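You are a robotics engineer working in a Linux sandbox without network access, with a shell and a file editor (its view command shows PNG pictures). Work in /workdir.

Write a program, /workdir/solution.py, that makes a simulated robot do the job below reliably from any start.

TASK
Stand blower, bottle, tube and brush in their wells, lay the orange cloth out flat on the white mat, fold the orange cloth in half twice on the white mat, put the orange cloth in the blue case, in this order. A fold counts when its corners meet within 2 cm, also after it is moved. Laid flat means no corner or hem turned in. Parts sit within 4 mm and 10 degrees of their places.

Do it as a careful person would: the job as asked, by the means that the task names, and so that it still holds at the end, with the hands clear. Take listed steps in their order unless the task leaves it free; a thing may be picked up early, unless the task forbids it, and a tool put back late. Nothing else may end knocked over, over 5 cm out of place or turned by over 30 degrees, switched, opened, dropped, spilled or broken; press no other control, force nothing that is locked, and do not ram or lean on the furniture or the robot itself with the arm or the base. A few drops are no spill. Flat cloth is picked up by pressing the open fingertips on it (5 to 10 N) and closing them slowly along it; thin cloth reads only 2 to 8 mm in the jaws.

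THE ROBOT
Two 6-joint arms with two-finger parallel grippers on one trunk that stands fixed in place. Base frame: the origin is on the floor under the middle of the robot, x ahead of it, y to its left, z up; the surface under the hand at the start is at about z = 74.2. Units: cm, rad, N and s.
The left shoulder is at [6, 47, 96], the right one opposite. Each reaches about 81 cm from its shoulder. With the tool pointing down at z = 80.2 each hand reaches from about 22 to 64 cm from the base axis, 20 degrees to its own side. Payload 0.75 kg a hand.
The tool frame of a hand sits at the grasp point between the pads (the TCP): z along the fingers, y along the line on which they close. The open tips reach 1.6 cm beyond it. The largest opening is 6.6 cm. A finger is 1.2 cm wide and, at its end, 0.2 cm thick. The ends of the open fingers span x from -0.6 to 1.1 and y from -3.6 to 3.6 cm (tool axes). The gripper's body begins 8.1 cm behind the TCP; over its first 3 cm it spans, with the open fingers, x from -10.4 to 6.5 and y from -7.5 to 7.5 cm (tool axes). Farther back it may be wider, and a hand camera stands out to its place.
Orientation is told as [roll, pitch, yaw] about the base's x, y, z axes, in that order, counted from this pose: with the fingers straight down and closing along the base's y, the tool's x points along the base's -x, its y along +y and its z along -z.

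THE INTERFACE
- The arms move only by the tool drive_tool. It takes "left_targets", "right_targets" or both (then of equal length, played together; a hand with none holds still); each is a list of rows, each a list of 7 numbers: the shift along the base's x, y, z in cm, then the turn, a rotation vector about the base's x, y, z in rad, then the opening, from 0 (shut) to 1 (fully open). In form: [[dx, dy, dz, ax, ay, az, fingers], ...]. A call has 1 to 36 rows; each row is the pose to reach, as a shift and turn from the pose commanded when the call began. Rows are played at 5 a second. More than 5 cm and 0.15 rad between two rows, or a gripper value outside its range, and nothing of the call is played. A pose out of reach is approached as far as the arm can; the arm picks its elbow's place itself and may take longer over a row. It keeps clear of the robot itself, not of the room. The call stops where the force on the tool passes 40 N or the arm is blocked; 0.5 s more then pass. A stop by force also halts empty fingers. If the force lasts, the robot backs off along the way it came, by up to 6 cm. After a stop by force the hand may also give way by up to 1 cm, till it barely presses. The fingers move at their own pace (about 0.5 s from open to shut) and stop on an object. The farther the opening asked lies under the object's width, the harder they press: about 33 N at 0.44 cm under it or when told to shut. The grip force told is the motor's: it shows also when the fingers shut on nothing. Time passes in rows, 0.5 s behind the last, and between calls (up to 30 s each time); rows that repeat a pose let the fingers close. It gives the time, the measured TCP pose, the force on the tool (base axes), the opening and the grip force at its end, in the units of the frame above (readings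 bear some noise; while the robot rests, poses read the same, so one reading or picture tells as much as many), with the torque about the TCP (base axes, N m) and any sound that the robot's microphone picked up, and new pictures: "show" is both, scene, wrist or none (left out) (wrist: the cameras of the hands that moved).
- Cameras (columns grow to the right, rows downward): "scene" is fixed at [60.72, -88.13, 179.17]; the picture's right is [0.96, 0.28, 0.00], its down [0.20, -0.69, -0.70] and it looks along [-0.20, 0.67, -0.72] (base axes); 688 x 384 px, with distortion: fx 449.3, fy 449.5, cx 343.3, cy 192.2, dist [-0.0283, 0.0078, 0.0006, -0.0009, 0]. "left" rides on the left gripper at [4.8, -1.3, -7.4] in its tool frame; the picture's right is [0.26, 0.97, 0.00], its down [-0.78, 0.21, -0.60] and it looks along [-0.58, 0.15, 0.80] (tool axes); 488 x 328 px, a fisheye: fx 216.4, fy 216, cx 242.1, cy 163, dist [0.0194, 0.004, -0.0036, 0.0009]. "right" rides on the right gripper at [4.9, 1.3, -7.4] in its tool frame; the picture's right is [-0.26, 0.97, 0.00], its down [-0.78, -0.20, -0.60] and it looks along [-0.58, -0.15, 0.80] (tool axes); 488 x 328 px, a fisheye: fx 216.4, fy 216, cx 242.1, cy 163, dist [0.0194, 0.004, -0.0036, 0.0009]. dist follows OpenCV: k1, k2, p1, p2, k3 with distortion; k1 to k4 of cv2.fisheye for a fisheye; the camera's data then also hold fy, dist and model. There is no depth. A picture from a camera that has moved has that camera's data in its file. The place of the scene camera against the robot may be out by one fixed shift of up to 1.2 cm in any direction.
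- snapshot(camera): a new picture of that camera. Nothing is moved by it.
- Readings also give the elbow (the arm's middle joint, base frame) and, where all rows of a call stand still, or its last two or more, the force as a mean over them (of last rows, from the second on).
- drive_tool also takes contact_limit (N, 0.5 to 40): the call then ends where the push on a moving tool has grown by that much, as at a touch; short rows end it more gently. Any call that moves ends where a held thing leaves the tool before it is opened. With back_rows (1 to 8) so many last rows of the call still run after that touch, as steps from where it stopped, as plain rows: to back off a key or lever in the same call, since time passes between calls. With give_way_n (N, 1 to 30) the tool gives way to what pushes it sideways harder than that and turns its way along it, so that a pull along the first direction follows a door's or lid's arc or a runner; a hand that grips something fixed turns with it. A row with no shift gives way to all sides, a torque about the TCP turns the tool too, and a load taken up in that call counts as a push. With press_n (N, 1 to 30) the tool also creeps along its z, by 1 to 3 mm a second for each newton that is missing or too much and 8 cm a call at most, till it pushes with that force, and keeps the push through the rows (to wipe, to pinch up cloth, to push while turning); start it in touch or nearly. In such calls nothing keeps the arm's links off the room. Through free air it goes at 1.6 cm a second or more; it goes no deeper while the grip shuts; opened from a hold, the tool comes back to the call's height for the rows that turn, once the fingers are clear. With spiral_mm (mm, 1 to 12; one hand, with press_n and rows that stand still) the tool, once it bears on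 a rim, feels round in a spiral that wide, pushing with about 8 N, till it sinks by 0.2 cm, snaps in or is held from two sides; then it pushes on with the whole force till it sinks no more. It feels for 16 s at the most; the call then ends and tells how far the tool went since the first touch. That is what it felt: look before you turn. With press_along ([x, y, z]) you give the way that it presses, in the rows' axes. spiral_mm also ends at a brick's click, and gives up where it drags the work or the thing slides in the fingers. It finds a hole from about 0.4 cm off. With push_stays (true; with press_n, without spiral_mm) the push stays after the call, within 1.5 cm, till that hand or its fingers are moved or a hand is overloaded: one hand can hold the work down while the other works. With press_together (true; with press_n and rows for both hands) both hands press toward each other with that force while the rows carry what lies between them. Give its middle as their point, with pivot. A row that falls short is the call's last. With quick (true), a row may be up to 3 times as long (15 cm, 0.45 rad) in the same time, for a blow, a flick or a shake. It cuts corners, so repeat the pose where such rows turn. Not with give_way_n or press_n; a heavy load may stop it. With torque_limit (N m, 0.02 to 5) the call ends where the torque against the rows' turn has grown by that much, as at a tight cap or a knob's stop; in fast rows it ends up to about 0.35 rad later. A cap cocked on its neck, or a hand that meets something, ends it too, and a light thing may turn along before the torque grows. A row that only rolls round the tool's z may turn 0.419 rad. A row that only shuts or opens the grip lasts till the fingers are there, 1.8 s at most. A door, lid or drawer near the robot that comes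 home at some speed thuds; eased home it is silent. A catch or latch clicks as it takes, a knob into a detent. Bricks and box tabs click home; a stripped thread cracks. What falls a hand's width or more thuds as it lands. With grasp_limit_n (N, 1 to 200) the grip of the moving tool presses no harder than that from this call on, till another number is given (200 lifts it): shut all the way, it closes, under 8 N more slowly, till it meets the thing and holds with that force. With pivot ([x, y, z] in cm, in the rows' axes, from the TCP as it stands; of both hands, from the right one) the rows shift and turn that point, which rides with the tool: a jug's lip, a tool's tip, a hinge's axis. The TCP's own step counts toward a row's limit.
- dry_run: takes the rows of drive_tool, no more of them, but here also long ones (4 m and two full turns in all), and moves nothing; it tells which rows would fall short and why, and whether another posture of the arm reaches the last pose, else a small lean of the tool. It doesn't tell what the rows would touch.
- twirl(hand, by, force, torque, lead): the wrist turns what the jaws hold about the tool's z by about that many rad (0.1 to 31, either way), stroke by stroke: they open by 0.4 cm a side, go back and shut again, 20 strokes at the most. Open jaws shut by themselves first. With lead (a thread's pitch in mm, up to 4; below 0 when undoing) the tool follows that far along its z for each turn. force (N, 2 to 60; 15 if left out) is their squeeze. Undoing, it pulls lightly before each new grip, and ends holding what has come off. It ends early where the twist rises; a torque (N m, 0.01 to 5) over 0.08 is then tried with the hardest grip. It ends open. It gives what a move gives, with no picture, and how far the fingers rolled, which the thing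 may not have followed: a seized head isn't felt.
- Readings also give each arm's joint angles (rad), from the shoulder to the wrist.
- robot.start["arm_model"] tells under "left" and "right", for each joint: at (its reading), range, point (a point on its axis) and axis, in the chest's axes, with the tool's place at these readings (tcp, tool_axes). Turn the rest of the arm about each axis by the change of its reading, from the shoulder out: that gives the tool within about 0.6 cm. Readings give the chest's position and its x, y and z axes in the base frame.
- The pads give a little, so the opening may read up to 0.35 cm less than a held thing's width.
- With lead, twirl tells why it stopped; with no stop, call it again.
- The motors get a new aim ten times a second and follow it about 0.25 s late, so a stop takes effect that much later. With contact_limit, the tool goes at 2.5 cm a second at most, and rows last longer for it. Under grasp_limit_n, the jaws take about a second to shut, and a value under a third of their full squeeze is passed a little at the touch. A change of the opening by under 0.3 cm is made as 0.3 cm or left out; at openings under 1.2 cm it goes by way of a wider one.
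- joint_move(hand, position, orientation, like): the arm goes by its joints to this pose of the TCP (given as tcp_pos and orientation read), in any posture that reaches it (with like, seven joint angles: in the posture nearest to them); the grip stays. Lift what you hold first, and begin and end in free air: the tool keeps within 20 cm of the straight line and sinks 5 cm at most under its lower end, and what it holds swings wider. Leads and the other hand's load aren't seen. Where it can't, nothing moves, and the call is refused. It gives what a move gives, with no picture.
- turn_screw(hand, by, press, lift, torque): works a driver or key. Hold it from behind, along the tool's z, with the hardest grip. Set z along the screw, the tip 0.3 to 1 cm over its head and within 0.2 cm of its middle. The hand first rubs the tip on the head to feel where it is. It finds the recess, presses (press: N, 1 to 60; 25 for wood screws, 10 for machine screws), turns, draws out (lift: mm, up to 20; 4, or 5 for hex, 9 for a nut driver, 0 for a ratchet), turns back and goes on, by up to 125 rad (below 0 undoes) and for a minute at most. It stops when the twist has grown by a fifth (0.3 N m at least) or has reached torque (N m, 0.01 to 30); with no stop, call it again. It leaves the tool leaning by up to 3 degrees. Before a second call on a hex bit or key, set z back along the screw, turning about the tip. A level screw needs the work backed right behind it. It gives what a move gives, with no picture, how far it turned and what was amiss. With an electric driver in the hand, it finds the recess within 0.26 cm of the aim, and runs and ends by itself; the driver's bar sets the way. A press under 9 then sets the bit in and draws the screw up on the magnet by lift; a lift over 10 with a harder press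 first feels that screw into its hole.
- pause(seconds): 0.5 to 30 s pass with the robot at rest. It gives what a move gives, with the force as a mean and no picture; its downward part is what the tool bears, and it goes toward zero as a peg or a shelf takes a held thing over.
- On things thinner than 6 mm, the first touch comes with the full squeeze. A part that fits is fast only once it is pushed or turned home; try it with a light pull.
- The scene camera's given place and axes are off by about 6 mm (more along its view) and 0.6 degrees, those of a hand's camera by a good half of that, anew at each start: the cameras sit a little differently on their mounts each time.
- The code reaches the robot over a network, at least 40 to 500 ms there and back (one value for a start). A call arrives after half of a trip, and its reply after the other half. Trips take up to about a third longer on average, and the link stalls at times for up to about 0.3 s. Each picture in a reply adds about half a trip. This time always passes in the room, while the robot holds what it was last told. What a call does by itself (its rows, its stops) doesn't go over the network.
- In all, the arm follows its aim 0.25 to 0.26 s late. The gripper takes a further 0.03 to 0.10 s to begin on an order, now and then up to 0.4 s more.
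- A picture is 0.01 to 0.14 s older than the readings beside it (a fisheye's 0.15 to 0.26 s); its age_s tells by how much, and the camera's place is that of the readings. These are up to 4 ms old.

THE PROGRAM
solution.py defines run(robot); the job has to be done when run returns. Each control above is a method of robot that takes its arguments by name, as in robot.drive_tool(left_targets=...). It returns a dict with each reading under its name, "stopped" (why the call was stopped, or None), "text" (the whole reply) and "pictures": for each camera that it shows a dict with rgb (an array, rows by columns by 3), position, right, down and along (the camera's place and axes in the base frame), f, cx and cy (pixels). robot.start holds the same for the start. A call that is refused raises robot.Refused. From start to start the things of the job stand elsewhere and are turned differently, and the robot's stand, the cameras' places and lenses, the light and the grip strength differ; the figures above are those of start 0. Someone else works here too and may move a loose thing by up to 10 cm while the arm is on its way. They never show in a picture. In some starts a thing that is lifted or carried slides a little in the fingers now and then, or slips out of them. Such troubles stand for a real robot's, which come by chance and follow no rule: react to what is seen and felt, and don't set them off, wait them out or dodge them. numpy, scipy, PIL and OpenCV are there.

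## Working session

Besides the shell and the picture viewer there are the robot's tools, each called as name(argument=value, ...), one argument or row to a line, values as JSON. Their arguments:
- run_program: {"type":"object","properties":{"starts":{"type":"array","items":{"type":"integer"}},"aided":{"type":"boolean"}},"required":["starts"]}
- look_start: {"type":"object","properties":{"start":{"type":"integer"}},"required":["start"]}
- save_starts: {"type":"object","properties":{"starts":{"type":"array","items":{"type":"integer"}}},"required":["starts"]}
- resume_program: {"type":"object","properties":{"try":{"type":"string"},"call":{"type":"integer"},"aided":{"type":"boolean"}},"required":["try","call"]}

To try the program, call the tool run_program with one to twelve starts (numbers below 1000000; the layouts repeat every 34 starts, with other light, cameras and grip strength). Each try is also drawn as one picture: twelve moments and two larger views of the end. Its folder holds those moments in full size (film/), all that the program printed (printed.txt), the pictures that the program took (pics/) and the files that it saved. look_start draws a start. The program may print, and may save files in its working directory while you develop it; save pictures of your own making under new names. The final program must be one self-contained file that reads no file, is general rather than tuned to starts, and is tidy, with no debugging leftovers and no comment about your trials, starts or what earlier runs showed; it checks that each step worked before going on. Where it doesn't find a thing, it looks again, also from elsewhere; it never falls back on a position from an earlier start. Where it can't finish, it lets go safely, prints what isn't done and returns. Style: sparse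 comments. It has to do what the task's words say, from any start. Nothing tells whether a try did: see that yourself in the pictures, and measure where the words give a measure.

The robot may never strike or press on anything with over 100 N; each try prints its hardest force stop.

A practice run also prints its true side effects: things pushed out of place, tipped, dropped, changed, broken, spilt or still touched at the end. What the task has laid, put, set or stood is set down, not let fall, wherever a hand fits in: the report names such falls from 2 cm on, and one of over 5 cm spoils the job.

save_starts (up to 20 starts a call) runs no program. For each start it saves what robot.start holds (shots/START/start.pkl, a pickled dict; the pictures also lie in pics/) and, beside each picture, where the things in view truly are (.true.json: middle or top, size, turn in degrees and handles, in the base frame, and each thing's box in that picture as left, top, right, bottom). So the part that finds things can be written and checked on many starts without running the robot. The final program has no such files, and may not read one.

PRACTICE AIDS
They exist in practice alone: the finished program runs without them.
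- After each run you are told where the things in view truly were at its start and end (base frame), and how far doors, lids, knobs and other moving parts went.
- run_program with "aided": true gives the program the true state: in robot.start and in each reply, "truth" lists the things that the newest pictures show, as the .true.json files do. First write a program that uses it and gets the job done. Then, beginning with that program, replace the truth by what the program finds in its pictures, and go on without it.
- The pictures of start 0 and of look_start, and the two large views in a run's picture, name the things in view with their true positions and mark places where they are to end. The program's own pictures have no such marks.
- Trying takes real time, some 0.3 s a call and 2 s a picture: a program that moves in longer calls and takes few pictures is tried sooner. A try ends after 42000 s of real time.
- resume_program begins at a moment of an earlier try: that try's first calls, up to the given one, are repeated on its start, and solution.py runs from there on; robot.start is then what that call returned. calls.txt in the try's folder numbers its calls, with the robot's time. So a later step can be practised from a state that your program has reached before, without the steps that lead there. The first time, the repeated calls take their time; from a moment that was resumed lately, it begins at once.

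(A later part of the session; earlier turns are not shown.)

```bash
cd /workdir && grep -h "^T " runs/24[1-9]*/log.txt runs/25*/log.txt | cut -c1-230
```

```text
T (0, 1, -0.5, 1.0, 3.8, 1) [0.1 0.8] -> [0.3 0.8] [0.26, 0.19] [([-0.02, -0.9 ,  0.16]), ([-0.13,  0.52,  1.4 ])]
T (1, 1, -0.5, 1.0, 3.8, 1) [1.  0.1] -> [0.3 0.3] [0.22, 0.26] [([ 0.09,  0.58, -0.11]), ([-0.07, -0.66,  0.25])]
T (0, 1, 0.7, 1.3, 3.6, 1) [0.2 0.8] -> [0.7 0.2] [0.74, 0.19] [([-0.56, -1.55, -0.01]), ([-1.44,  0.68, -0.05])]
T (1, 1, 1.4, 1.3, 3.6, 1) [0.6 0.1] -> [0.4 0.2] [0.26, 0.29] [([-1.39,  1.28, -0.11]), ([-2.11, -1.68,  0.21])]
T (0, 1, 0.2, 0.8, 3.6, 1) [0.9 0.1] -> [0.5 0.2] [0.26, 0.26] [([-0.01, -0.24,  0.57]), ([-0.17,  0.79,  0.01])]
T (1, 1, 0.2, 0.8, 3.6, 1) [0.2 0.2] -> [0.1 0.1] [0.26, 0.22] [([ 0.05,  0.83, -0.16]), ([-1.39, -0.58, -0.32])]
T (1, 1, 0.3, 1.0, 3.6, 1) [0.1 1.9] -> [0.1 1.1] missed missed
T (0, 1, 0.3, 1.0, 3.6, 1) [1.1 0.1] -> [0.1 0.3] [0.28, 0.3] [([-0.05, -0.42, -0.09]), ([-0.76,  1.02, -0.33])]
T (1, 0, 0.3, 1.0, 3.6, 1) [0.1 1.1] -> [0.1 0.9] [0.2, 0.22] [([-0.07, -1.23, -0.35]), ([-0.09,  0.68, -0.19])]
T (1, 1, 0.3, 1.0, 5, 1) [0.1 0.9] -> [0.1 1. ] [0.26, 1.0] [([-0.07,  1.12, -0.34]), ([-0.66, -0.82,  0.74])]
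T flat mid [40.39  8.99] 0:(13.0 14.8 0.9) 1:(-14.6 14.1 0.1) 2:(-13.4 -15.3 0.8) 3:(14.9 -13.7 0.1) pairs [27.62 29.43 28.35 28.57 40.04 40.54] [] top 75.6
T half mid [28.52 14.54] 0:(0.5 14.6 0.1) 1:(-0.5 14.7 0.1) 2:(-0.4 -14.8 1.3) 3:(0.4 -14.4 0.7) pairs [ 1.   29.52  1.08 29.01 29.44 29.12] [] top 76.0
T flat mid [40.39  8.99] 0:(13.0 14.8 0.9) 1:(-14.6 14.1 0.1) 2:(-13.4 -15.3 0.8) 3:(14.9 -13.7 0.1) pairs [27.62 29.43 28.35 28.57 40.04 40.54] [] top 75.6
T half mid [37.97 14.41] 0:(-0.1 14.7 0.1) 1:(-0.8 14.6 0.1) 2:(0.0 -14.7 1.2) 3:(0.8 -14.6 0.8) pairs [ 0.71 29.33  0.81 29.32 29.42 29.25] [] top 76.1
T flat mid [45.99  5.64] 0:(-14.3 -15.2 0.1) 1:(-14.3 14.2 0.1) 2:(13.9 14.3 1.7) 3:(14.7 -13.4 1.8) pairs [29.3  28.25 27.71 29.11 40.84 40.  ] [] top 76.0
T half mid [38.47  9.11] 0:(0.0 -14.8 0.2) 1:(-0.5 14.5 0.1) 2:(0.0 15.0 0.1) 3:(0.4 -14.6 0.1) pairs [29.3   0.71 29.6   0.46 29.8  29.11] [] top 75.4
T flat mid [45.99  5.64] 0:(-14.3 -15.2 0.1) 1:(-14.3 14.2 0.1) 2:(13.9 14.3 1.7) 3:(14.7 -13.4 1.8) pairs [29.3  28.25 27.71 29.11 40.84 40.  ] [] top 76.0
T half mid [32.62  9.61] 0:(-0.4 -15.1 0.1) 1:(-0.7 14.1 0.1) 2:(-0.1 14.6 0.1) 3:(1.3 -13.5 0.1) pairs [29.2   0.78 28.13  2.33 29.7  27.67] [] top 75.4
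```

```bash
cd /workdir && cp -r src src_bak18 && cat ed.py && cat > p1.py <<'E'
from ed import *
f='f_cloth'
sub(f,'''        self.strokes = np.zeros(5)

    def corner_grips''','''        self.held_line, self.repeats = self.left.shoulder, 0  # the middle of the line by which it was last hung, and how often
        self.strokes = np.zeros(5)

    def corner_grips''')
sub(f,'''            score *= 0.3**self.stale
''','''            score *= 0.3**self.stale
        if self.was_held(a, b) and outline.area < 540:
            score *= 0.2**self.repeats
''')
sub(f,'''    def pair_score(self''','''    def was_held(self, a, b):
        return norm((a.point + b.point) / 2 - self.held_line) < 4.5

    def pair_score(self''')
sub(f,'''                self.lay(hang, hem)
''','''                repeats = 1 + self.repeats * self.was_held(a, b)
                self.lay(hang, hem)
                self.repeats = repeats
''')
sub(f,'''        along((end - 7 * way, 31.5), rest=4)
''','''        self.held_line = self.mat.point(end, hang.aside)
        along((end - 7 * way, 31.5), rest=4)
''')
sub('g_fold','''        self.creased, self.misses = False, 0
''','''        self.creased, self.misses, self.held_line, self.repeats = False, 0, end, 2
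''')
sub('e_outline','''        return (self.whole and least < self.area < most and corners.max() < dent and along < dent + 0.3
                and np.all(sides > short) and np.all(sides < long))''','''        return least < self.area < most and corners.max() < dent and along < dent + 0.3 and np.all(sides > short) and np.all(sides < long)''')
f='d_items'
sub(f,'''    def holding_pose(self, foot, yaw):
        """The pose at which the held item stands upright with its foot there."""
        in_hand, axis = self.held
        R = attitude(yaw, np.arctan2(-axis[0], -axis[2]))
        return foot - R @ in_hand, R
''','''    def upright_tilt(self):
        return np.arctan2(-self.held[1][0], -self.held[1][2])

    def holding_pose(self, foot, yaw, short=0.0):
        """The pose at which the held item stands upright, or that much short of it, with its foot there."""
        R = attitude(yaw, self.upright_tilt() - short)
        return foot - R @ self.held[0], R
''')
cut(f,'    def set_down(','    # -- the wells','''    def set_down(self, arm, item, foot, yaw, short=0.0):
        foot = foot + short * item.radius(0) * UP
        self.carry(arm, item, self.holding_pose(foot, yaw, short), MAT_Z + 2)
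        self.inspect(arm, item)
        self.lower(arm, self.holding_pose(foot, yaw, short), (1.1, 0.6))
        self.go(arm, self.holding_pose(foot - 0.2 * UP, yaw, short), step=0.3, contact_limit=9)
        log("  set", self.foot_in(arm.pose) - foot, arm.force, short, tr(self, item, foot))  #D
        item.foot, item.axis = at_height(self.foot_in(arm.pose), MAT_Z), UP
        self.let_go(arm, item, self.opening_for(item))

    def put_back(self, arm, item):
        """Where the table keeps the hand from leaning far enough, the item rocks upright on its foot."""
        short = max(self.upright_tilt() - 0.53 - 0.1 * item.hold, 0.0)
        self.set_down(arm, item, *self.free_place(arm, item, self.upright_tilt() - short, arm.pose), short)

''')
sub(f,'[np.arctan2(-self.held[1][0], -self.held[1][2])]','[self.upright_tilt()]')
sub(f,'''        raise Trouble(f"there is no room on the mat for the {item.name}")''','''        raise OutOfReach(f"there is no room on the mat for the {item.name}")''')
E
python3 p1.py && ./build.sh half.py && grep -n "def radius" -A5 src/c_things.py; grep -n "    # -- the wells" -B3 -A3 src/d_items.py
```

```text
def sub(f,a,b,n=1):
    f='/workdir/'+f; s=open(f).read(); assert s.count(a)==n,(f,a,s.count(a)); open(f,'w').write(s.replace(a,b))
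def cut(f,a,b,new):
    f='/workdir/'+f; s=open(f).read(); i=s.index(a); j=s.index(b,i) if b else len(s); open(f,'w').write(s[:i]+new+s[j:])
325-        tilt = np.arctan2(-self.held[1][0], -self.held[1][2])
326-        self.set_down(arm, item, *self.free_place(arm, item, tilt, arm.pose))
327-
328:    # -- the wells
329-
330-    def press_home(self, item, yaw):
331-        """Lowers the held item into its well, but never the fingertips, which could not open there."""Traceback (most recent call last):
  File "/workdir/p1.py", line 3, in <module>
    sub(f,'''        self.strokes = np.zeros(5)
    ~~~^^^^^^^^^^^^^^^^^^^^^^^^^^^^^^^^^^^^^^^^
    
    
    ...<2 lines>...
    
    
        def corner_grips''')
        ^^^^^^^^^^^^^^^^^^^^
  File "/workdir/ed.py", line 2, in sub
    f='/workdir/'+f; s=open(f).read(); assert s.count(a)==n,(f,a,s.count(a)); open(f,'w').write(s.replace(a,b))
                       ~~~~^^^
FileNotFoundError: [Errno 2] No such file or directory: '/workdir/f_cloth'
```

```bash
cd /workdir && cat > ed.py <<'E'
def path(f): return '/workdir/'+(f if f.endswith('.py') else f'src/{f}.py')
def sub(f,a,b,n=1):
    f=path(f); s=open(f).read(); assert s.count(a)==n,(f,a,s.count(a)); open(f,'w').write(s.replace(a,b))
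def cut(f,a,b,new):
    f=path(f); s=open(f).read(); i=s.index(a); j=s.index(b,i) if b else len(s); open(f,'w').write(s[:i]+new+s[j:])
E
python3 p1.py && grep -n "def radius" -A5 src/c_things.py
cat > toq.py <<'E'
def run(robot):
    V.update(popq()); log('SEEN 0 VARIANT',V); e=Exp(robot,'/workdir/runs/%s/packed'%V['state'])
    def body(c):
        c.cloth_at=c.mat.point(-4,3); c.creased=V.get('creased',True)
        for _ in range(7):
            o=c.see_cloth(32); log('   shape',1,o.sides(),*o.dents(),'CALL',c.ncalls); rel(c,'   true')
            f,n=c.next_step(o,1); log('STEP',f.__name__)
            if n==0: return
            f(o)
            if n==2: break
        log('CALL',c.ncalls)
        o=c.see_cloth(27); log('   shape',2,o.sides(),*o.dents(),'CALL',c.ncalls); rel(c,'   true')
    record(e.c,robot,body)
E
sed -i 's/c.stale=0; c.strokes/c.stale=c.repeats=0; c.held_line=np.zeros(3); c.strokes/' dev.py
./build.sh toq.py; echo '[{"state":"246_start123","creased":false}]' > queue.json; tail -2 runs/251_start123/calls.txt | cut -c1-100
```

```text
25:    def radius(self, h):
26-        return np.interp(h, self.heights, self.radii, left=-1, right=-1)
27-
28-    def colour(self, h):
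29-        index = np.searchsorted([outline[-1][0] for _, outline in self.parts[:-1]], h)
30-        return np.array([colour for colour, _ in self.parts])[index]
445 781.2 s drive_tool
446 784.5 s drive_tool
```

resume_program(
  try="251_start123",
  call=446,
  aided=true,
)

```text
start 123: the program ran to its end; ended at 787 s after 3 calls; force stops 0; side effects: none; picture: runs/253_start123/film.png
truly, at the start (base frame, cm): black air blower middle [61.5, 33.7, 79.4], turned 133.0 degrees; white spray bottle middle [49.8, 50.3, 79.1], turned 11.0 degrees; yellow swab tube middle [67.4, 51.4, 78.2], turned -104.0 degrees; red keyboard brush middle [46.3, 30.7, 78.6], turned -72.0 degrees; orange cloth middle [31.7, 43.4, 76.2], its own corners [[27.8, 40.1, 74.1], [35.9, 35.2, 74.1], [26.0, 38.7, 76.8], [36.1, 55.6, 74.1]], 20% lying open; white mat top [43.5, 6.0, 74.2], turned -90.0 degrees; blue case top [37.0, -27.5, 74.4], turned -90.0 degrees; blue case middle [40.2, -27.5, 75.5], turned -90.0 degrees
truly, at the end (base frame, cm): black air blower middle [51.7, -19.4, 79.8], turned 48.0 degrees; white spray bottle middle [51.5, -25.8, 79.5], turned -66.0 degrees; yellow swab tube middle [51.5, -31.2, 78.6], turned -160.0 degrees; red keyboard brush middle [51.5, -36.2, 79.0], turned -92.0 degrees; orange cloth middle [45.5, 9.0, 74.5], its own corners [[38.8, -5.7, 74.4], [38.3, 23.6, 74.3], [38.8, 24.1, 74.3], [39.2, -5.5, 74.3]], 49% lying open; white mat top [43.5, 6.0, 74.2], turned -90.0 degrees; blue case top [37.0, -27.5, 74.4], turned -90.0 degrees; blue case middle [40.2, -27.5, 75.5], turned -90.0 degrees
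FAILED OutOfReach('the cloth is out of reach')
```

```bash
cd /workdir && cat runs/253_start123/log.txt | tail -20; cat > t36.py <<'E'
from t30 import *
for mx,my in ((38.5,1),(38.5,6),(38.5,11),(43.5,1),(43.5,6),(48.5,1),(53.5,1)):
    c=mock(mx,my); o=Fake(c.mat.point(max(STAND_X+26.5-mx,-2.5)+.8,3.2)[:2],0,14.6,29.6); c.outline=o
    try: c.crease(o); print(mx,my,'ok')
    except Trouble as e: print(mx,my,e)
E
python3 t36.py; grep -n "^EASY\|^HAND_LEN\|^STAND\|^FAR_W" src/a_core.py
```

```text
SEEN 0 VARIANT {'state': '246_start123', 'creased': False}
SEEN 0 786.9 area 429 True (0.49, 75.4) 0:0.89*3 1:0.83 2:0.75 3:0.65*2
   shape 1 [14.78 28.96 14.55 29.66] [0.39 0.32 0.15 0.64] 0.16 CALL [3]
   true mid [38.47  9.11] 0:(0.0 -14.8 0.2) 1:(-0.5 14.5 0.1) 2:(0.0 15.0 0.1) 3:(0.4 -14.6 0.1) pairs [29.3   0.71 29.6   0.46 29.8  29.11] [] top 75.4
STEP crease
FAILED 786.9 Traceback (most recent call last):
  File "solution.py", line 2601, in record
    try: body(c)
         ~~~~^^^
  File "solution.py", line 2903, in body
    f(o)
    ~^^^
  File "solution.py", line 2162, in crease
    self.hover(grips)
    ~~~~~~~~~~^^^^^^^
  File "solution.py", line 1733, in hover
    raise OutOfReach("the cloth is out of reach")
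<run_path>.OutOfReach: the cloth is out of reach

38.5 1 ok
38.5 6 the cloth is out of reach
38.5 11 the cloth is out of reach
43.5 1 ok
43.5 6 the cloth is out of reach
48.5 1 ok
53.5 1 the cloth is out of reach
14:STAND_X, STAND_Z = 18.0, 83.4  # the front edge of the plate that carries the arms
19:HAND_LENGTH, EASY_REACH = 21.6, 57.5
```

```bash
cd /workdir && cat > p1.py <<'E'
from ed import *
f='g_fold'
cut(f,'    def crease(','    def off_place','''    def crease(self, outline):
        """Both hands stroke the first fold flat, from where they can meet to its ends."""
        near_right, far_right, far_left, _ = outline.quad()
        middle, across = (far_right + far_left) / 2 + 0.8 * unit(near_right - far_right), unit(far_left - far_right)
        meeting = np.clip(-0.8 * middle[1], -8, 8)
        with contextlib.suppress(OutOfReach):
            self.shove(({arm: middle + np.outer(np.linspace(meeting + apart * arm.side, 14 * arm.side, 17), across) for arm in self.arms}
                        for apart in (3, 4, 5)), press=6)
        tell(self, "HALF")  #D
        self.cloth_at, self.creased = outline.centre, True

''')
sub(f,'self.mat.point(max(STAND_X + 26.5 - self.mat.centre[0], -2.5), 3.3)','self.mat.point(max(STAND_X + 26.5 - self.mat.centre[0], -5.5), min(10 - self.mat.centre[1], 3.3))')
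E
python3 p1.py; ./build.sh toq.py; cat > t36.py <<'E'
from t30 import *
for mx,my in ((38.5,1),(38.5,6),(38.5,11),(43.5,1),(43.5,6),(48.5,1),(53.5,1)):
    c=mock(mx,my); print(mx,my); td=c.touch_down
    def touch(g,*a): print('      touch',[(x.point[:2].round(1),round(float(wrap(x.closing,np.pi)),1)) for x in g.values()]); td(g,*a)
    c.touch_down=touch
    def do(f,o):
        c.park(*c.arms); c.cloth_views(o.centre,32)
        c.stats={}; c.outline=o; c.cloth_at=o.centre
        try: f(o); print('  ',f.__name__,c.cloth_at[:2].round(1),*[f'{k}={v[0]}({v[1]})' for k,v in c.stats.items() if v[0]<dict(miss=-.1,jump=-.3,q4=.2,stand=2,items=3,reach=-.5,roll=.25,arms=1)[k]])
        except Trouble as e: print('  ',f.__name__,'FAIL',e,[f.name for f in traceback.extract_tb(e.__traceback__)])
    do(c.first_fold,Fake(c.flat_place()[:2],0,29.6,29.6))
    h=Fake(c.cloth_at[:2]+(.8,0),0,14.6,29.6); do(c.crease,h); do(c.turn,h)
E
python3 t36.py
```

```text
38.5 1
      touch [(array([41. , 13.8]), 0.0), (array([ 41. , -11.8]), 0.0)]
   first_fold [44.5  4.3]
      touch [(array([51.8,  5.9]), -0.7), (array([51.8, -4.1]), 0.8)]
   crease [45.3  4.3] items=2.91(r.bear)
      touch [(array([50.3, 15.3]), 0.8), (array([40.3, -6.7]), -0.4)]
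   turn [41.  3.]
38.5 6
      touch [(array([41. , 18.8]), 0.0), (array([41. , -6.8]), 0.0)]
   first_fold [44.5  9.3]
      touch [(array([51.8,  6.9]), -0.7), (array([51.8, -3.1]), 0.8)]
   crease [45.3  9.3] items=2.74(r.bear)
      touch [(array([50.3, 20.3]), 0.8), (array([40.3, -1.7]), -0.4)]
   turn [41.  3.]
38.5 11
      touch [(array([41. , 23.8]), 0.0), (array([41. , -1.8]), 0.0)]
   first_fold [44.5 10. ] items=1.78(r.release)
   crease [45.3 10. ]
      touch [(array([50.3, 21. ]), 0.8), (array([40.3, -1. ]), -0.4)]
   turn [41.  7.] items=1.27(r.touch_down)
43.5 1
      touch [(array([45. , 13.8]), 0.0), (array([ 45. , -11.8]), 0.0)]
   first_fold [44.5  4.3]
      touch [(array([51.8,  5.9]), -0.7), (array([51.8, -4.1]), 0.8)]
   crease [45.3  4.3] items=-0.24(r.bear)
      touch [(array([50.3, 15.3]), 0.8), (array([40.3, -6.7]), -0.4)]
   turn [41.  3.]
43.5 6
      touch [(array([45. , 18.8]), 0.0), (array([45. , -6.8]), 0.0)]
   first_fold [44.5  9.3]
      touch [(array([51.8,  6.9]), -0.7), (array([51.8, -3.1]), 0.8)]
   crease [45.3  9.3] items=-0.39(r.bear)
      touch [(array([50.3, 20.3]), 0.8), (array([40.3, -1.7]), -0.4)]
   turn [41.  3.]
48.5 1
      touch [(array([46. , 13.8]), 0.0), (array([ 46. , -11.8]), 0.0)]
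   first_fold [44.5  4.3]
      touch [(array([51.8,  5.9]), -0.7), (array([51.8, -4.1]), 0.8)]
   crease [45.3  4.3] items=1.77(r.bear)
      touch [(array([50.3, 15.3]), 0.8), (array([40.3, -6.7]), -0.4)]
   turn [41.  3.]
53.5 1
      touch [(array([51. , 13.8]), 0.0), (array([ 51. , -11.8]), 0.0)]
   first_fold [48.   4.3]
      touch [(array([55.3,  4.9]), 0.9), (array([55.3, -3.1]), 0.7)]
   crease [48.8  4.3] items=2.55(r.bear)
      touch [(array([53.8, 15.3]), 0.8), (array([43.8, -6.7]), -0.4)]
   turn [43.5  3. ] arms=0.8(lift_off)
```

```bash
cd /workdir && cat > p1.py <<'E'
from ed import *
f='g_fold'
sub(f,'''            self.shove(({arm: middle + np.outer(np.linspace(meeting + apart * arm.side, 14 * arm.side, 17), across) for arm in self.arms}
                        for apart in (3, 4, 5)), press=6)''','''            self.shove(({arm: middle + np.outer(np.linspace(meeting + apart * arm.side, end, 17), across) for arm, end in zip(self.arms, (14, -right))}
                        for right, apart in itertools.product((13, 10.5, 8), (3, 4, 5))), press=6)''')
sub('f_cloth','for point in (track[0], farthest, track[-1])]','for point in (*track[::4], farthest, track[-1])]')
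E
python3 p1.py; ./build.sh toq.py; python3 t36.py | grep -B1 crease;  echo '[{"state":"246_start123","creased":false}]' > queue.json
```

```text
      touch [(array([51.8,  5.9]), -0.7), (array([51.8, -4.1]), 0.8)]
   crease [45.3  4.3]
--
      touch [(array([51.8,  6.9]), -0.7), (array([51.8, -3.1]), 0.8)]
   crease [45.3  9.3]
--
      touch [(array([51.8,  7. ]), -0.7), (array([51.8, -3. ]), 0.8)]
   crease [45.3 10. ] items=0.51(r.bear)
--
      touch [(array([51.8,  5.9]), -0.7), (array([51.8, -4.1]), 0.8)]
   crease [45.3  4.3] items=0.35(r.bear)
--
      touch [(array([51.8,  6.9]), -0.7), (array([51.8, -3.1]), 0.8)]
   crease [45.3  9.3] items=0.06(r.bear)
--
      touch [(array([51.8,  5.9]), -0.7), (array([51.8, -4.1]), 0.8)]
   crease [45.3  4.3] items=2.13(r.bear)
--
      touch [(array([55.3,  4.9]), 0.9), (array([55.3, -3.1]), 0.7)]
   crease [48.8  4.3]
```

resume_program(
  try="251_start123",
  call=446,
  aided=true,
)

```text
start 123: the program ran to its end; ended at 830 s after 25 calls; force stops 0; side effects: none; picture: runs/254_start123/film.png
truly, at the start (base frame, cm): black air blower middle [61.5, 33.7, 79.4], turned 133.0 degrees; white spray bottle middle [49.8, 50.3, 79.1], turned 11.0 degrees; yellow swab tube middle [67.4, 51.4, 78.2], turned -104.0 degrees; red keyboard brush middle [46.3, 30.7, 78.6], turned -72.0 degrees; orange cloth middle [31.7, 43.4, 76.2], its own corners [[27.8, 40.1, 74.1], [35.9, 35.2, 74.1], [26.0, 38.7, 76.8], [36.1, 55.6, 74.1]], 20% lying open; white mat top [43.5, 6.0, 74.2], turned -90.0 degrees; blue case top [37.0, -27.5, 74.4], turned -90.0 degrees; blue case middle [40.2, -27.5, 75.5], turned -90.0 degrees
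truly, at the end (base frame, cm): black air blower middle [51.7, -19.4, 79.8], turned 48.0 degrees; white spray bottle middle [51.5, -25.8, 79.5], turned -66.0 degrees; yellow swab tube middle [51.5, -31.2, 78.6], turned -160.0 degrees; red keyboard brush middle [51.5, -36.2, 79.0], turned -92.0 degrees; orange cloth middle [44.3, 1.6, 74.7], its own corners [[29.3, 1.1, 74.8], [56.0, 10.9, 74.5], [56.1, 11.0, 74.3], [29.3, 1.1, 74.3]], 44% lying open; white mat top [43.5, 6.0, 74.2], turned -90.0 degrees; blue case top [37.0, -27.5, 74.4], turned -90.0 degrees; blue case middle [40.2, -27.5, 75.5], turned -90.0 degrees
```

```bash
cd /workdir && ./show.sh 254; grep -E "shape|true" runs/254*/log.txt | cut -c1-150
```

```text
== runs/254_start123
SEEN 0 VARIANT {'state': '246_start123', 'creased': False}
  down [ 0.21 -0.2   0.11 74.48  8.7 ] [-0.01 -0.01 18.97 74.48  3.6 ]
  on       0:(-4.6 -11.7 0.2) 1:(-5.2 17.5 0.1) 2:(-4.7 18.0 0.1) 3:(-4.2 -11.5 0.1) max 29.7 [0.0, 0.0] R (9.1 -9.2 0.3) L (9.2 0.6 0.3)
  shoved   0:(-4.3 -11.0 0.4) 1:(-5.5 18.0 0.2) 2:(-5.3 18.3 0.1) 3:(-4.3 -11.0 0.1) max 29.3 [0.0, 0.0] R (9.1 -9.0 0.2) L (8.3 15.4 0.2)
  ends [-0.38 -1.75] [-0.06  0.9 ] [ 5.1 -7.8  7.9] [ 7.4 10.4  7.5]
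  HALF     0:(-4.6 -11.3 0.4) 1:(-5.3 17.7 0.2) 2:(-5.1 18.0 0.1) 3:(-4.6 -11.2 0.1) max 29.3 [0.0, 0.0] R (8.9 -10.1 5.2) L (8.4 16.5 6.1)
  down [ 0.1  -0.06 -0.01 74.68  7.2 ] [-0.12  0.32  0.44 74.57  7.8 ]
  on       0:(-4.5 -11.1 0.5) 1:(-5.1 17.7 0.2) 2:(-5.0 18.0 0.1) 3:(-4.5 -11.2 0.1) max 29.2 [0.0, 0.0] R (-2.7 -7.4 0.4) L (7.3 14.4 0.5)
  shoved   0:(-14.2 -4.9 0.6) 1:(12.6 4.9 0.3) 2:(12.7 4.9 0.1) 3:(-14.2 -4.9 0.1) max 28.6 [0.0, 0.0] R (-13.6 2.4 0.1) L (10.9 -7.2 0.6)
  ends [1.26 1.22] [ 0.37 -0.06] [-4.2  7.5  6.1] [-2.6 -9.3  3.5]
   shape 1 [14.71 28.95 14.62 29.66] [0.35 0.31 0.18 0.69] 0.21 CALL [3]
   true mid [38.47  9.11] 0:(0.0 -14.8 0.2) 1:(-0.5 14.5 0.1) 2:(0.0 15.0 0.1) 3:(0.4 -14.6 0.1) pairs [29.3   0.71 29.6   0.46 29.8  29.11] [] top 75
   shape 1 [14.52 29.55 14.6  28.96] [0.11 0.34 0.13 0.41] 0.19 CALL [14]
   true mid [38.29  9.29] 0:(0.3 -14.6 0.4) 1:(-0.4 14.4 0.2) 2:(-0.2 14.7 0.1) 3:(0.3 -14.5 0.1) pairs [29.01  0.37 29.2   0.32 29.31 28.91] [] top 7
   shape 1 [21.79 15.05 29.37 15.08] [0.01 0.19 2.32 2.85] 1.64 CALL [25]
   true mid [42.37  6.01] 0:(-13.4 -4.9 0.6) 1:(13.3 4.9 0.3) 2:(13.4 5.0 0.1) 3:(-13.4 -4.9 0.1) pairs [28.44  0.24 28.57  0.5  28.57 28.44] [] top 7
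```

```bash
cd /workdir && python3 notes.py 3 450 24 254_123:0-2
```

```text
(no output)
```

View /workdir/v/a.png

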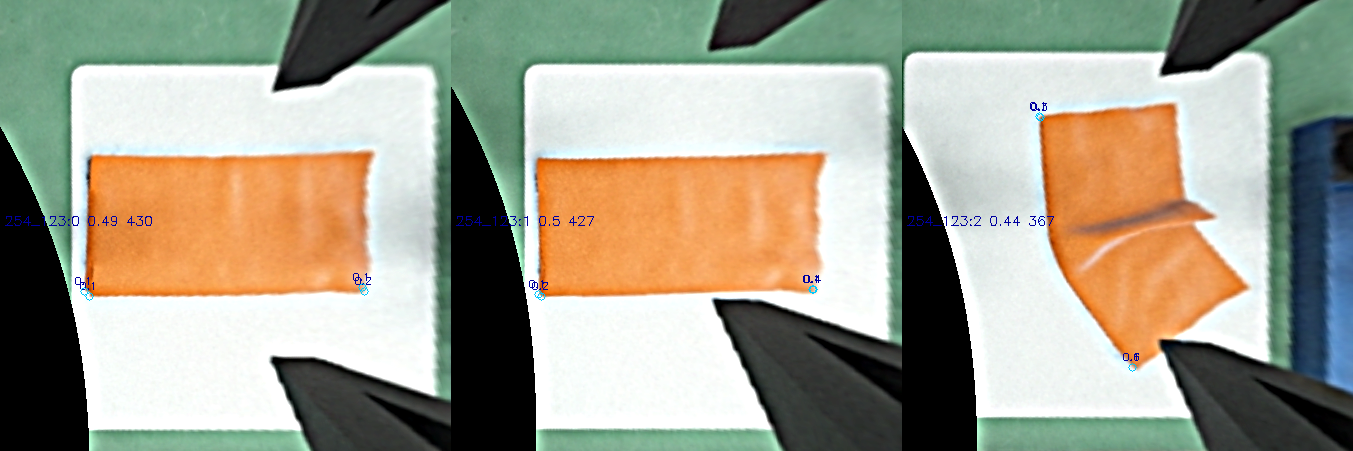

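```bash
cd /workdir && grep -n "def on_table" -A4 src/a_core.py; cat > p1.py <<'E'
from ed import *
f='g_fold'
cut(f,'    def first_fold(','    def off_place','''    def first_fold(self, outline):
        """The cloth is hung from its middle line, which lines the halves up by itself, and is laid down towards the right."""
        near_right, far_right, far_left, near_left = outline.quad()
        middles = (near_left + far_left) / 2, (near_right + far_right) / 2
        across, way = unit(middles[0] - middles[1]), -self.mat.R[:, 1]
        grips = {arm: Grip(middle - 2 * arm.side * across, bearing(across) - arm.side * np.pi / 2, 4.0) for arm, middle in zip(self.arms, middles)}
        self.hover(grips)
        self.pinch(grips)
        first, end = (self.left.tip + self.right.tip) / 2, np.array([max(STAND_X + 22, self.mat.centre[0] - 12), -2.5, MAT_Z])
        offsets = {arm: 0.98 * at_height(arm.tip - first, 0.0) for arm in grips}
        turn = wrap(bearing(way) + np.pi / 2 - bearing(across))
        self.cloth_at = end - 6 * way

        def along(*places, **options):
            self.draw({arm: [(at_height(point, MAT_Z + z) + rot(UP * share * turn) @ offsets[arm], grip.closing + share * turn)
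                             for point, z, share in places] for arm, grip in grips.items()}, step=1.5, **options)

        along(*[(first + share * (end - 28 * way - first), 17.5, share) for share in np.linspace(0, 1, 9)], rest=6)
        tell(self, "hung")  #D
        # a shallow descent drags the hems, so that no corner gets tucked under
        along(*[(end - back * way, z, 1) for back, z in ((28, 15.5), (18, 11.5), (12, 9), (4, 4), (0, 1.1))])
        tell(self, "laid")  #D
        self.release(dict.fromkeys(grips, 3.5 * way))
        self.creased, self.misses, self.held_line, self.repeats = False, 0, end, 2

    def crease(self, outline):
        """Both hands stroke the first fold flat, from its middle to its ends."""
        half = Folded(outline)
        way = unit(half.far_right - half.near_right)
        middle = (half.near_right + half.far_right) / 2 + 0.8 * half.across
        with contextlib.suppress(OutOfReach):
            self.shove(({arm: middle + np.outer(np.linspace(apart, end, 15), arm.side * way) for arm in self.arms}
                        for end, apart in itertools.product((14, 12), (3, 4.5, 6))), press=6)
        tell(self, "HALF")  #D
        self.creased = True

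''')
E
python3 p1.py; ./build.sh toq.py; sed -i 's/h=Fake(c.cloth_at\[:2\]+(.8,0),0,14.6,29.6); do(c.crease,h); do(c.turn,h)/h=Fake(c.cloth_at[:2]-(0,.8),0,29.6,14.6); do(c.crease,h); do(c.slide,h)/' t36.py; python3 t36.py
```

```text
245:    def on_table(self, points, margin=0.0):
246-        x, y = np.moveaxis(self.local(points), -1, 0)
247-        return (x > NEAR_EDGE + margin) & (x < FAR_WALL - margin) & (np.abs(y) < SIDE_WALL - margin)
248-
249-    @classmethod
38.5 1
      touch [(array([41. , 13.8]), 0.0), (array([ 41. , -11.8]), 0.0)]
   first_fold [40.   3.5]
   crease [40.   2.7]
      touch [(array([48.,  2.]), 0.8)]
   slide [47.5  2. ]
38.5 6
      touch [(array([41. , 18.8]), 0.0), (array([41. , -6.8]), 0.0)]
   first_fold [40.   3.5]
   crease [40.   2.7]
      touch [(array([48.,  2.]), 0.8)]
   slide [47.5  2. ]
38.5 11
      touch [(array([41. , 23.8]), 0.0), (array([41. , -1.8]), 0.0)]
   first_fold [40.   3.5]
   crease [40.   2.7]
      touch [(array([47.9,  4.1]), 0.9)]
   slide [47.5  4. ]
43.5 1
      touch [(array([45. , 13.8]), 0.0), (array([ 45. , -11.8]), 0.0)]
   first_fold [40.   3.5]
   crease [40.   2.7]
      touch [(array([48.,  2.]), 0.8)]
   slide [48.5  2. ]
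43.5 6
      touch [(array([45. , 18.8]), 0.0), (array([45. , -6.8]), 0.0)]
   first_fold [40.   3.5]
   crease [40.   2.7]
      touch [(array([48.,  2.]), 0.8)]
   slide [48.5  2. ]
48.5 1
      touch [(array([46. , 13.8]), 0.0), (array([ 46. , -11.8]), 0.0)]
   first_fold [40.   3.5]
   crease [40.   2.7]
      touch [(array([48.,  2.]), 0.8)]
   slide [48.5  2. ]
53.5 1
      touch [(array([51. , 13.8]), 0.0), (array([ 51. , -11.8]), 0.0)]
   first_fold [41.5  3.5]
   crease [41.5  2.7]
      touch [(array([49.5,  1.9]), 0.8)]
   slide [48.5  2. ]
```

```bash
cd /workdir && cat > t37.py <<'E'
from t30 import *
c=mock(43.5,6)
for end,apart in itertools.product((14,12),(3,4.5,6)):
    G={a:list(c.fingertips(a,np.array([40,-3.8,MAT_Z])+np.outer(np.linspace(apart,end,15),[a.side,0,0]))) for a in c.arms}
    print(end,apart,[len(g) for g in G.values()],[round(arms_gap({a:g.pose for a,g in zip(c.arms,p)}),1) for p in itertools.product(*G.values())])
E
python3 t37.py
```

```text
14 3 [3, 0] []
14 4.5 [3, 1] [np.float64(-3.1), np.float64(-2.8), np.float64(-3.1)]
14 6 [3, 1] [np.float64(-1.8), np.float64(-1.5), np.float64(-2.2)]
12 3 [3, 2] [np.float64(-3.7), np.float64(-3.6), np.float64(-2.8), np.float64(-2.9), np.float64(-2.9), np.float64(-3.5)]
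12 4.5 [3, 2] [np.float64(-4.1), np.float64(-4.0), np.float64(-4.2), np.float64(-3.6), np.float64(-3.8), np.float64(-4.1)]
12 6 [3, 2] [np.float64(-2.9), np.float64(-1.7), np.float64(-3.0), np.float64(-1.4), np.float64(-3.1), np.float64(-2.6)]
```

```bash
cd /workdir && cat > t37.py <<'E'
from t30 import *
cs=[mock(43.5,6),mock(38.5,11)]
for apart in (2.5,4):
    O=[]
    for k in (0,1):
        o=[]
        for cl,ly,lx in itertools.product(np.arange(-3,5)*np.pi/4,(.3,.5,.7,.85),(-.2,0,.2)):
            ok=True
            for c in cs:
                a=c.arms[k]; gs=[Grip(np.array([40.3+a.side*d,-3.5,0]),cl,0.,lean=np.array([lx,-a.side*ly,0])) for d in (apart,8,13)]
                ok=ok and all(c.can_take(a,g) for g in gs)
            if ok: o.append(((round(cl/np.pi*4),ly,lx),gs[0].pose))
        O.append(o)
    R=sorted([(round(float(arms_gap(dict(zip(c.arms,(l[1],r[1]))))),1),l[0],r[0]) for l,r in itertools.product(*O)],reverse=True)
    print(apart,[len(o) for o in O],R[:12]); print([r for r in R if r[1][2]==r[2][2]==0][:20]); print([x[0] for x in O[1]])
E
python3 t37.py
```

```text
2.5 [23, 19] [(2.6, (1, 0.7, 0.2), (-3, 0.5, 0)), (1.6, (1, 0.7, 0.2), (2, 0.5, -0.2)), (1.5, (1, 0.7, 0.2), (3, 0.5, 0)), (1.3, (1, 0.7, 0.2), (0, 0.5, -0.2)), (1.1, (1, 0.7, 0.2), (2, 0.5, 0)), (0.9, (3, 0.5, 0.2), (-3, 0.5, 0)), (0.9, (1, 0.7, 0.2), (4, 0.5, -0.2)), (0.9, (1, 0.5, 0.2), (-3, 0.5, 0)), (0.8, (1, 0.7, 0.2), (0, 0.5, 0)), (0.8, (1, 0.7, 0.2), (-3, 0.3, 0)), (0.7, (0, 0.7, 0.2), (3, 0.5, 0)), (0.4, (3, 0.5, 0.2), (2, 0.5, -0.2))]
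[(0.4, (1, 0.5, 0), (3, 0.5, 0)), (0.1, (2, 0.3, 0), (4, 0.5, 0)), (-0.1, (2, 0.3, 0), (2, 0.5, 0)), (-0.1, (2, 0.3, 0), (0, 0.5, 0)), (-0.1, (1, 0.5, 0), (-3, 0.5, 0)), (-0.1, (-2, 0.3, 0), (0, 0.5, 0)), (-0.4, (0, 0.3, 0), (0, 0.5, 0)), (-0.6, (-2, 0.3, 0), (2, 0.5, 0)), (-0.7, (1, 0.5, 0), (0, 0.5, 0)), (-0.9, (1, 0.5, 0), (2, 0.5, 0)), (-0.9, (0, 0.3, 0), (4, 0.5, 0)), (-0.9, (0, 0.3, 0), (2, 0.5, 0)), (-0.9, (-2, 0.3, 0), (4, 0.5, 0)), (-1.0, (3, 0.3, 0), (4, 0.5, 0)), (-1.5, (3, 0.3, 0), (-3, 0.5, 0)), (-1.6, (1, 0.5, 0), (4, 0.5, 0)), (-1.8, (3, 0.3, 0), (2, 0.5, 0)), (-1.8, (1, 0.5, 0), (3, 0.3, 0)), (-1.8, (-1, 0.3, 0), (-3, 0.5, 0)), (-1.9, (3, 0.3, 0), (3, 0.5, 0))]
[(-3, 0.3, -0.2), (-3, 0.3, 0), (-3, 0.5, 0), (-2, 0.3, -0.2), (0, 0.3, -0.2), (0, 0.3, 0), (0, 0.5, -0.2), (0, 0.5, 0), (2, 0.3, -0.2), (2, 0.3, 0), (2, 0.5, -0.2), (2, 0.5, 0), (3, 0.3, -0.2), (3, 0.3, 0), (3, 0.5, 0), (4, 0.3, -0.2), (4, 0.3, 0), (4, 0.5, -0.2), (4, 0.5, 0)]
4 [23, 22] [(4.6, (1, 0.7, 0.2), (3, 0.7, 0)), (2.7, (1, 0.5, 0.2), (3, 0.7, 0)), (2.5, (3, 0.5, 0.2), (3, 0.7, 0)), (2.2, (1, 0.7, 0.2), (-3, 0.5, -0.2)), (2.1, (1, 0.7, 0.2), (3, 0.5, 0)), (1.9, (1, 0.7, 0.2), (-3, 0.5, 0)), (1.8, (1, 0.5, 0), (3, 0.7, 0)), (1.8, (1, 0.3, -0.2), (0, 0.5, 0)), (1.7, (2, 0.5, 0.2), (0, 0.5, 0)), (1.6, (1, 0.7, 0.2), (2, 0.5, 0)), (1.6, (0, 0.7, 0.2), (3, 0.7, 0)), (1.5, (1, 0.3, -0.2), (3, 0.7, 0))]
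[(1.8, (1, 0.5, 0), (3, 0.7, 0)), (1.3, (2, 0.3, 0), (4, 0.5, 0)), (1.3, (1, 0.5, 0), (0, 0.5, 0)), (1.2, (2, 0.3, 0), (0, 0.5, 0)), (1.0, (3, 0.3, 0), (4, 0.5, 0)), (1.0, (3, 0.3, 0), (3, 0.7, 0)), (1.0, (2, 0.3, 0), (2, 0.5, 0)), (1.0, (1, 0.5, 0), (2, 0.5, 0)), (1.0, (-2, 0.3, 0), (2, 0.5, 0)), (0.8, (-1, 0.3, 0), (3, 0.7, 0)), (0.7, (-2, 0.3, 0), (0, 0.5, 0)), (0.6, (1, 0.5, 0), (4, 0.5, 0)), (0.5, (0, 0.3, 0), (0, 0.5, 0)), (0.4, (1, 0.5, 0), (4, 0.3, 0)), (0.4, (1, 0.3, 0), (3, 0.7, 0)), (0.3, (3, 0.3, 0), (2, 0.5, 0)), (0.2, (1, 0.5, 0), (0, 0.3, 0)), (0.1, (2, 0.3, 0), (-3, 0.5, 0)), (0.1, (0, 0.3, 0), (4, 0.5, 0)), (0.0, (3, 0.3, 0), (0, 0.5, 0))]
[(-3, 0.3, -0.2), (-3, 0.3, 0), (-3, 0.5, -0.2), (-3, 0.5, 0), (-2, 0.3, -0.2), (0, 0.3, -0.2), (0, 0.3, 0), (0, 0.5, -0.2), (0, 0.5, 0), (1, 0.3, 0), (2, 0.3, -0.2), (2, 0.3, 0), (2, 0.5, -0.2), (2, 0.5, 0), (3, 0.3, -0.2), (3, 0.3, 0), (3, 0.5, 0), (3, 0.7, 0), (4, 0.3, -0.2), (4, 0.3, 0), (4, 0.5, -0.2), (4, 0.5, 0)]
```

```bash
cd /workdir && cat > fromflat.py <<'E'
def run(robot):
    V.update(popq()); log('SEEN 0 VARIANT',V); e=Exp(robot,'/workdir/runs/%s/packed'%V['state'])
    def body(c):
        c.cloth_at=c.mat.point(-2,0); n=V.get('folds',0); c.creased=V.get('creased',True)
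        for _ in range(8):
            o=c.see_cloth(37-5*n); log('   shape',n,o.sides(),*o.dents(),'CALL',c.ncalls); rel(c,'   true')
            if n==V.get('till',2): return
            f,n=c.next_step(o,n) if n else (c.first_fold,1); log('STEP',f.__name__)
            if n==0: return
            f(o)
            if V.get('nocrease'): c.creased=True
    record(e.c,robot,body)
E
./build.sh fromflat.py; echo '[{"state":"246_start123","nocrease":1}]' > queue.json; sed -i 's/|STEP|shape|true mid|/|/' show.sh
```

```text
(no output)
```

resume_program(
  try="246_start123",
  call=433,
  aided=true,
)

```text
start 123: the program ran to its end; ended at 866 s after 60 calls; force stops 0; side effects: none; picture: runs/255_start123/film.png
truly, at the start (base frame, cm): black air blower middle [61.5, 33.7, 79.4], turned 133.0 degrees; white spray bottle middle [49.8, 50.3, 79.1], turned 11.0 degrees; yellow swab tube middle [67.4, 51.4, 78.2], turned -104.0 degrees; red keyboard brush middle [46.3, 30.7, 78.6], turned -72.0 degrees; orange cloth middle [31.7, 43.4, 76.2], its own corners [[27.8, 40.1, 74.1], [35.9, 35.2, 74.1], [26.0, 38.7, 76.8], [36.1, 55.6, 74.1]], 20% lying open; white mat top [43.5, 6.0, 74.2], turned -90.0 degrees; blue case top [37.0, -27.5, 74.4], turned -90.0 degrees; blue case middle [40.2, -27.5, 75.5], turned -90.0 degrees
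truly, at the end (base frame, cm): black air blower middle [51.7, -19.4, 79.8], turned 48.0 degrees; white spray bottle middle [51.5, -25.8, 79.5], turned -66.0 degrees; yellow swab tube middle [51.5, -31.2, 78.6], turned -160.0 degrees; red keyboard brush middle [51.5, -36.2, 79.0], turned -92.0 degrees; orange cloth middle [45.0, 5.6, 74.7], its own corners [[52.0, 13.1, 74.4], [51.2, 13.2, 74.3], [51.6, 12.7, 74.3], [50.9, 11.6, 76.0]], 26% lying open; white mat top [43.5, 6.0, 74.2], turned -90.0 degrees; blue case top [37.0, -27.5, 74.4], turned -90.0 degrees; blue case middle [40.2, -27.5, 75.5], turned -90.0 degrees
```

```bash
cd /workdir && ./show.sh 255
```

```text
== runs/255_start123
SEEN 0 VARIANT {'state': '246_start123', 'nocrease': 1}
   shape 0 [29.09 28.72 28.63 29.33] [0.26 1.   0.41 0.25] 0.78 CALL [3]
   true mid [45.99  5.64] 0:(-14.3 -15.2 0.1) 1:(-14.3 14.2 0.1) 2:(13.9 14.3 1.7) 3:(14.7 -13.4 1.8) pairs [29.3  28.25 27.71 29.11 40.84 40.  ] [] top 76.0
STEP first_fold
  down [ 0.03 -0.05  0.47 74.31 11.5 ] [ 0.23  0.09 -0.46 74.34  7.8 ]
  hung     0:(-17.7 20.2 5.0) 1:(11.3 18.3 4.3) 2:(11.4 17.3 5.0) 3:(-16.2 17.9 4.3) max 29.2 [0.23, 0.24] R (-15.3 19.5 17.3) L (9.2 19.6 17.6)
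  laid     0:(-18.0 4.1 0.1) 1:(11.5 4.6 0.1) 2:(11.8 3.6 0.1) 3:(-17.8 3.4 0.1) max 29.8 [0.23, 0.25] R (-15.4 -8.4 1.4) L (9.0 -8.3 1.3)
   shape 1 [29.29 14.51 29.93 13.85] [0.05 0.53 0.69 0.51] 0.23 CALL [19]
   true mid [40.12  9.79] 0:(-14.7 0.2 0.2) 1:(14.6 0.4 0.1) 2:(14.9 -0.1 0.1) 3:(-14.7 -0.5 0.1) pairs [29.3   0.58 29.6   0.71 29.6  29.31] [] top 75.6
STEP slide
  down [ 0.06 -0.22 -0.03 74.75  5.7 ]
  on       0:(-17.7 4.0 0.2) 1:(11.5 4.1 0.1) 2:(11.7 3.7 0.1) 3:(-17.7 3.4 0.1) max 29.4 [0.0, 6.6] R (-12.3 -44.0 26.5) L (4.9 -4.2 0.6)
  shoved   0:(-9.5 2.8 0.3) 1:(19.6 2.3 0.1) 2:(19.8 1.8 0.1) 3:(-9.5 2.2 0.1) max 29.3 [0.0, 6.6] R (-12.4 -44.0 26.4) L (13.0 -5.9 0.6)
  ends [-0.22 -0.88] [-6.5  4.7  6.4]
   shape 1 [29.91 14.61 29.53 13.57] [0.05 1.   0.37 0.34] 0.56 CALL [30]
   true mid [48.29  8.34] 0:(-14.6 0.5 0.3) 1:(14.5 0.0 0.1) 2:(14.7 -0.4 0.1) 3:(-14.6 -0.2 0.1) pairs [29.1   0.45 29.3   0.63 29.31 29.1 ] [] top 75.6
STEP second_fold
  down [ 0.06  0.15 -4.04 74.76 10.  ]
  pinched  0:(-10.1 1.8 0.5) 1:(19.3 2.2 0.1) 2:(19.5 1.7 0.1) 3:(-9.9 1.8 0.1) max 29.6 [6.6, 0.25] R (-7.7 -9.2 0.6) L (-8.1 4.3 16.0)
NEAR arms 0.4 second_fold take_end go move
  mid      0:(-9.6 2.3 1.5) 1:(19.3 2.2 0.1) 2:(19.5 1.7 0.1) 3:(-9.3 1.3 1.1) max 29.1 [5.6, 0.17] R (-7.9 -9.0 2.4) L (-6.3 -3.5 2.3)
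  shut     0:(-9.3 2.4 3.1) 1:(19.2 2.2 0.1) 2:(19.5 1.8 0.1) 3:(-8.9 1.8 2.1) max 29.0 [0.24, 0.17] R (-7.9 -9.0 2.4) L (-8.0 0.4 0.7)
  along 11.34
NEAR arms -0.29 record body second_fold move
  span 9.36
  back     0:(-17.6 5.7 5.2) 1:(7.7 7.2 0.1) 2:(8.2 6.7 0.1) 3:(-18.0 4.9 4.5) max 26.6 [0.24, 0.17] R (-17.5 -5.6 3.8) L (-18.2 3.6 2.7)
  HELD [ 0.86 -0.06 -2.07  1.46  0.22 -2.99] apart 1.14 0.24
  top_     0:(-5.0 5.7 10.0) 1:(7.7 7.2 0.1) 2:(8.1 6.7 0.1) 3:(-5.3 4.9 9.3) max 16.5 [0.24, 0.17] R (-5.6 -6.0 7.4) L (-5.2 3.1 8.0)
  seen [7.85 6.92] [10.   -6.22]
  down_    0:(4.9 7.2 3.9) 1:(7.7 7.1 0.1) 2:(8.2 6.7 0.1) 3:(4.6 6.4 3.2) max 5.1 [0.24, 0.17] R (6.5 -4.5 1.9) L (4.7 4.7 1.9)
  FOLDED   0:(8.5 7.1 0.2) 1:(7.7 7.2 0.1) 2:(8.1 6.7 0.1) 3:(7.4 5.6 1.8) max 2.5 [3.53, 3.5] R (11.1 -4.4 8.0) L (9.2 5.1 8.0)
   shape 2 [14.56 14.4  15.32 14.69] [0.65 0.42 0.49 0.56] 0.15 CALL [60]
   true mid [51.12 12.64] 0:(0.6 0.4 0.2) 1:(-0.2 0.6 0.1) 2:(0.2 0.1 0.1) 3:(-0.5 -1.1 1.8) pairs [0.81 0.64 2.14 2.45 0.57 2.35] [] top 76.5
```

```bash
cd /workdir && cat >> dev.py <<'E'
def peek(c,arm,p,yaw,h=9,back=1.5,tag=''):
    pose=c.viewpoint(arm,p,h,wrap(yaw-bearing(p-arm.shoulder)),back,V.get('dip',.45))
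    if pose is None: log('no view',tag,yaw); return
    c.take_turn(arm); c.rise(arm,84); c.go(arm,arm.raised(pose,5),pose,grip=1.0,step=3,rest=2); v=c.look(arm); u=v.project(p).astype(int)
    im=cv2.copyMakeBorder(v.rgb,100,100,100,100,0)[u[1]+50:u[1]+155,u[0]+35:u[0]+165][::-1,::-1]; im=cv2.resize(im,(260*2,210*2),interpolation=cv2.INTER_CUBIC)
    if truth(c,'cloth'):
        for q in v.project(cc(c)): cv2.circle(im,tuple(int(x) for x in 4*(u+(64.5,54.5)-q)),4,(0,255,255),1)
    cv2.putText(im,f'{tag} {yaw:.1f}',(5,20),0,.6,(0,0,255),2); BIG.append(im); sheet(BIG,"big.png",3,1); log('peek tip z',arm.tip[2]); return v
BIG=[]
E
cat > q.py <<'E'
def run(robot):
    V.update(popq()); log('SEEN 0 VARIANT',V); e=Exp(robot,'/workdir/runs/%s/packed'%V['state'])
    def body(c):
        c.cloth_at=c.mat.point(0,0); o=c.see_cloth(27); q=Folded(o); rel(c,'T start'); L,R=c.arms; c.wary=False
        for k in V['do']:
            if k[0]=='peek': peek(c,L,q.far_left,*k[1:])
    record(e.c,robot,body)
E
./build.sh q.py; echo '[{"state":"246_start123","do":[["peek",0.8,12,1.5],["peek",0,12,1.5],["peek",-0.8,12,1.5],["peek",-1.57,12,1.5],["peek",-2.0,12,1.5],["peek",-0.8,15,0.3]]}]' > queue.json; tail -4 runs/255*/calls.txt
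```

```text
490 862.9 s drive_tool
491 865.4 s drive_tool
492 865.5 s snapshot
493 865.7 s snapshot
```

resume_program(
  try="255_start123",
  call=493,
  aided=true,
)

```text
start 123: the program ran to its end; ended at 901 s after 21 calls; force stops 0; side effects: none; picture: runs/256_start123/film.png
truly, at the start (base frame, cm): black air blower middle [61.5, 33.7, 79.4], turned 133.0 degrees; white spray bottle middle [49.8, 50.3, 79.1], turned 11.0 degrees; yellow swab tube middle [67.4, 51.4, 78.2], turned -104.0 degrees; red keyboard brush middle [46.3, 30.7, 78.6], turned -72.0 degrees; orange cloth middle [31.7, 43.4, 76.2], its own corners [[27.8, 40.1, 74.1], [35.9, 35.2, 74.1], [26.0, 38.7, 76.8], [36.1, 55.6, 74.1]], 20% lying open; white mat top [43.5, 6.0, 74.2], turned -90.0 degrees; blue case top [37.0, -27.5, 74.4], turned -90.0 degrees; blue case middle [40.2, -27.5, 75.5], turned -90.0 degrees
truly, at the end (base frame, cm): black air blower middle [51.7, -19.4, 79.8], turned 48.0 degrees; white spray bottle middle [51.5, -25.8, 79.5], turned -66.0 degrees; yellow swab tube middle [51.5, -31.2, 78.6], turned -160.0 degrees; red keyboard brush middle [51.5, -36.2, 79.0], turned -92.0 degrees; orange cloth middle [45.0, 5.6, 74.7], its own corners [[52.0, 13.1, 74.4], [51.2, 13.2, 74.3], [51.6, 12.7, 74.3], [50.9, 11.6, 76.0]], 26% lying open; white mat top [43.5, 6.0, 74.2], turned -90.0 degrees; blue case top [37.0, -27.5, 74.4], turned -90.0 degrees; blue case middle [40.2, -27.5, 75.5], turned -90.0 degrees
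```

```bash
cd /workdir && ./show.sh 256; cp runs/256*/big.png v/a.png
```

```text
== runs/256_start123
SEEN 0 VARIANT {'state': '246_start123', 'do': [['peek', 0.8, 12, 1.5], ['peek', 0, 12, 1.5], ['peek', -0.8, 12, 1.5], ['peek', -1.57, 12, 1.5], ['peek', -2.0, 12, 1.5], ['peek', -0.8, 15, 0
T start mid [51.12 12.64] 0:(0.6 0.4 0.2) 1:(-0.2 0.6 0.1) 2:(0.2 0.1 0.1) 3:(-0.5 -1.1 1.8) pairs [0.81 0.64 2.14 2.45 0.57 2.35] [] top 76.5
peek tip z 80.83
peek tip z 80.81
peek tip z 80.68
peek tip z 80.7
peek tip z 80.92
peek tip z 79.71
```

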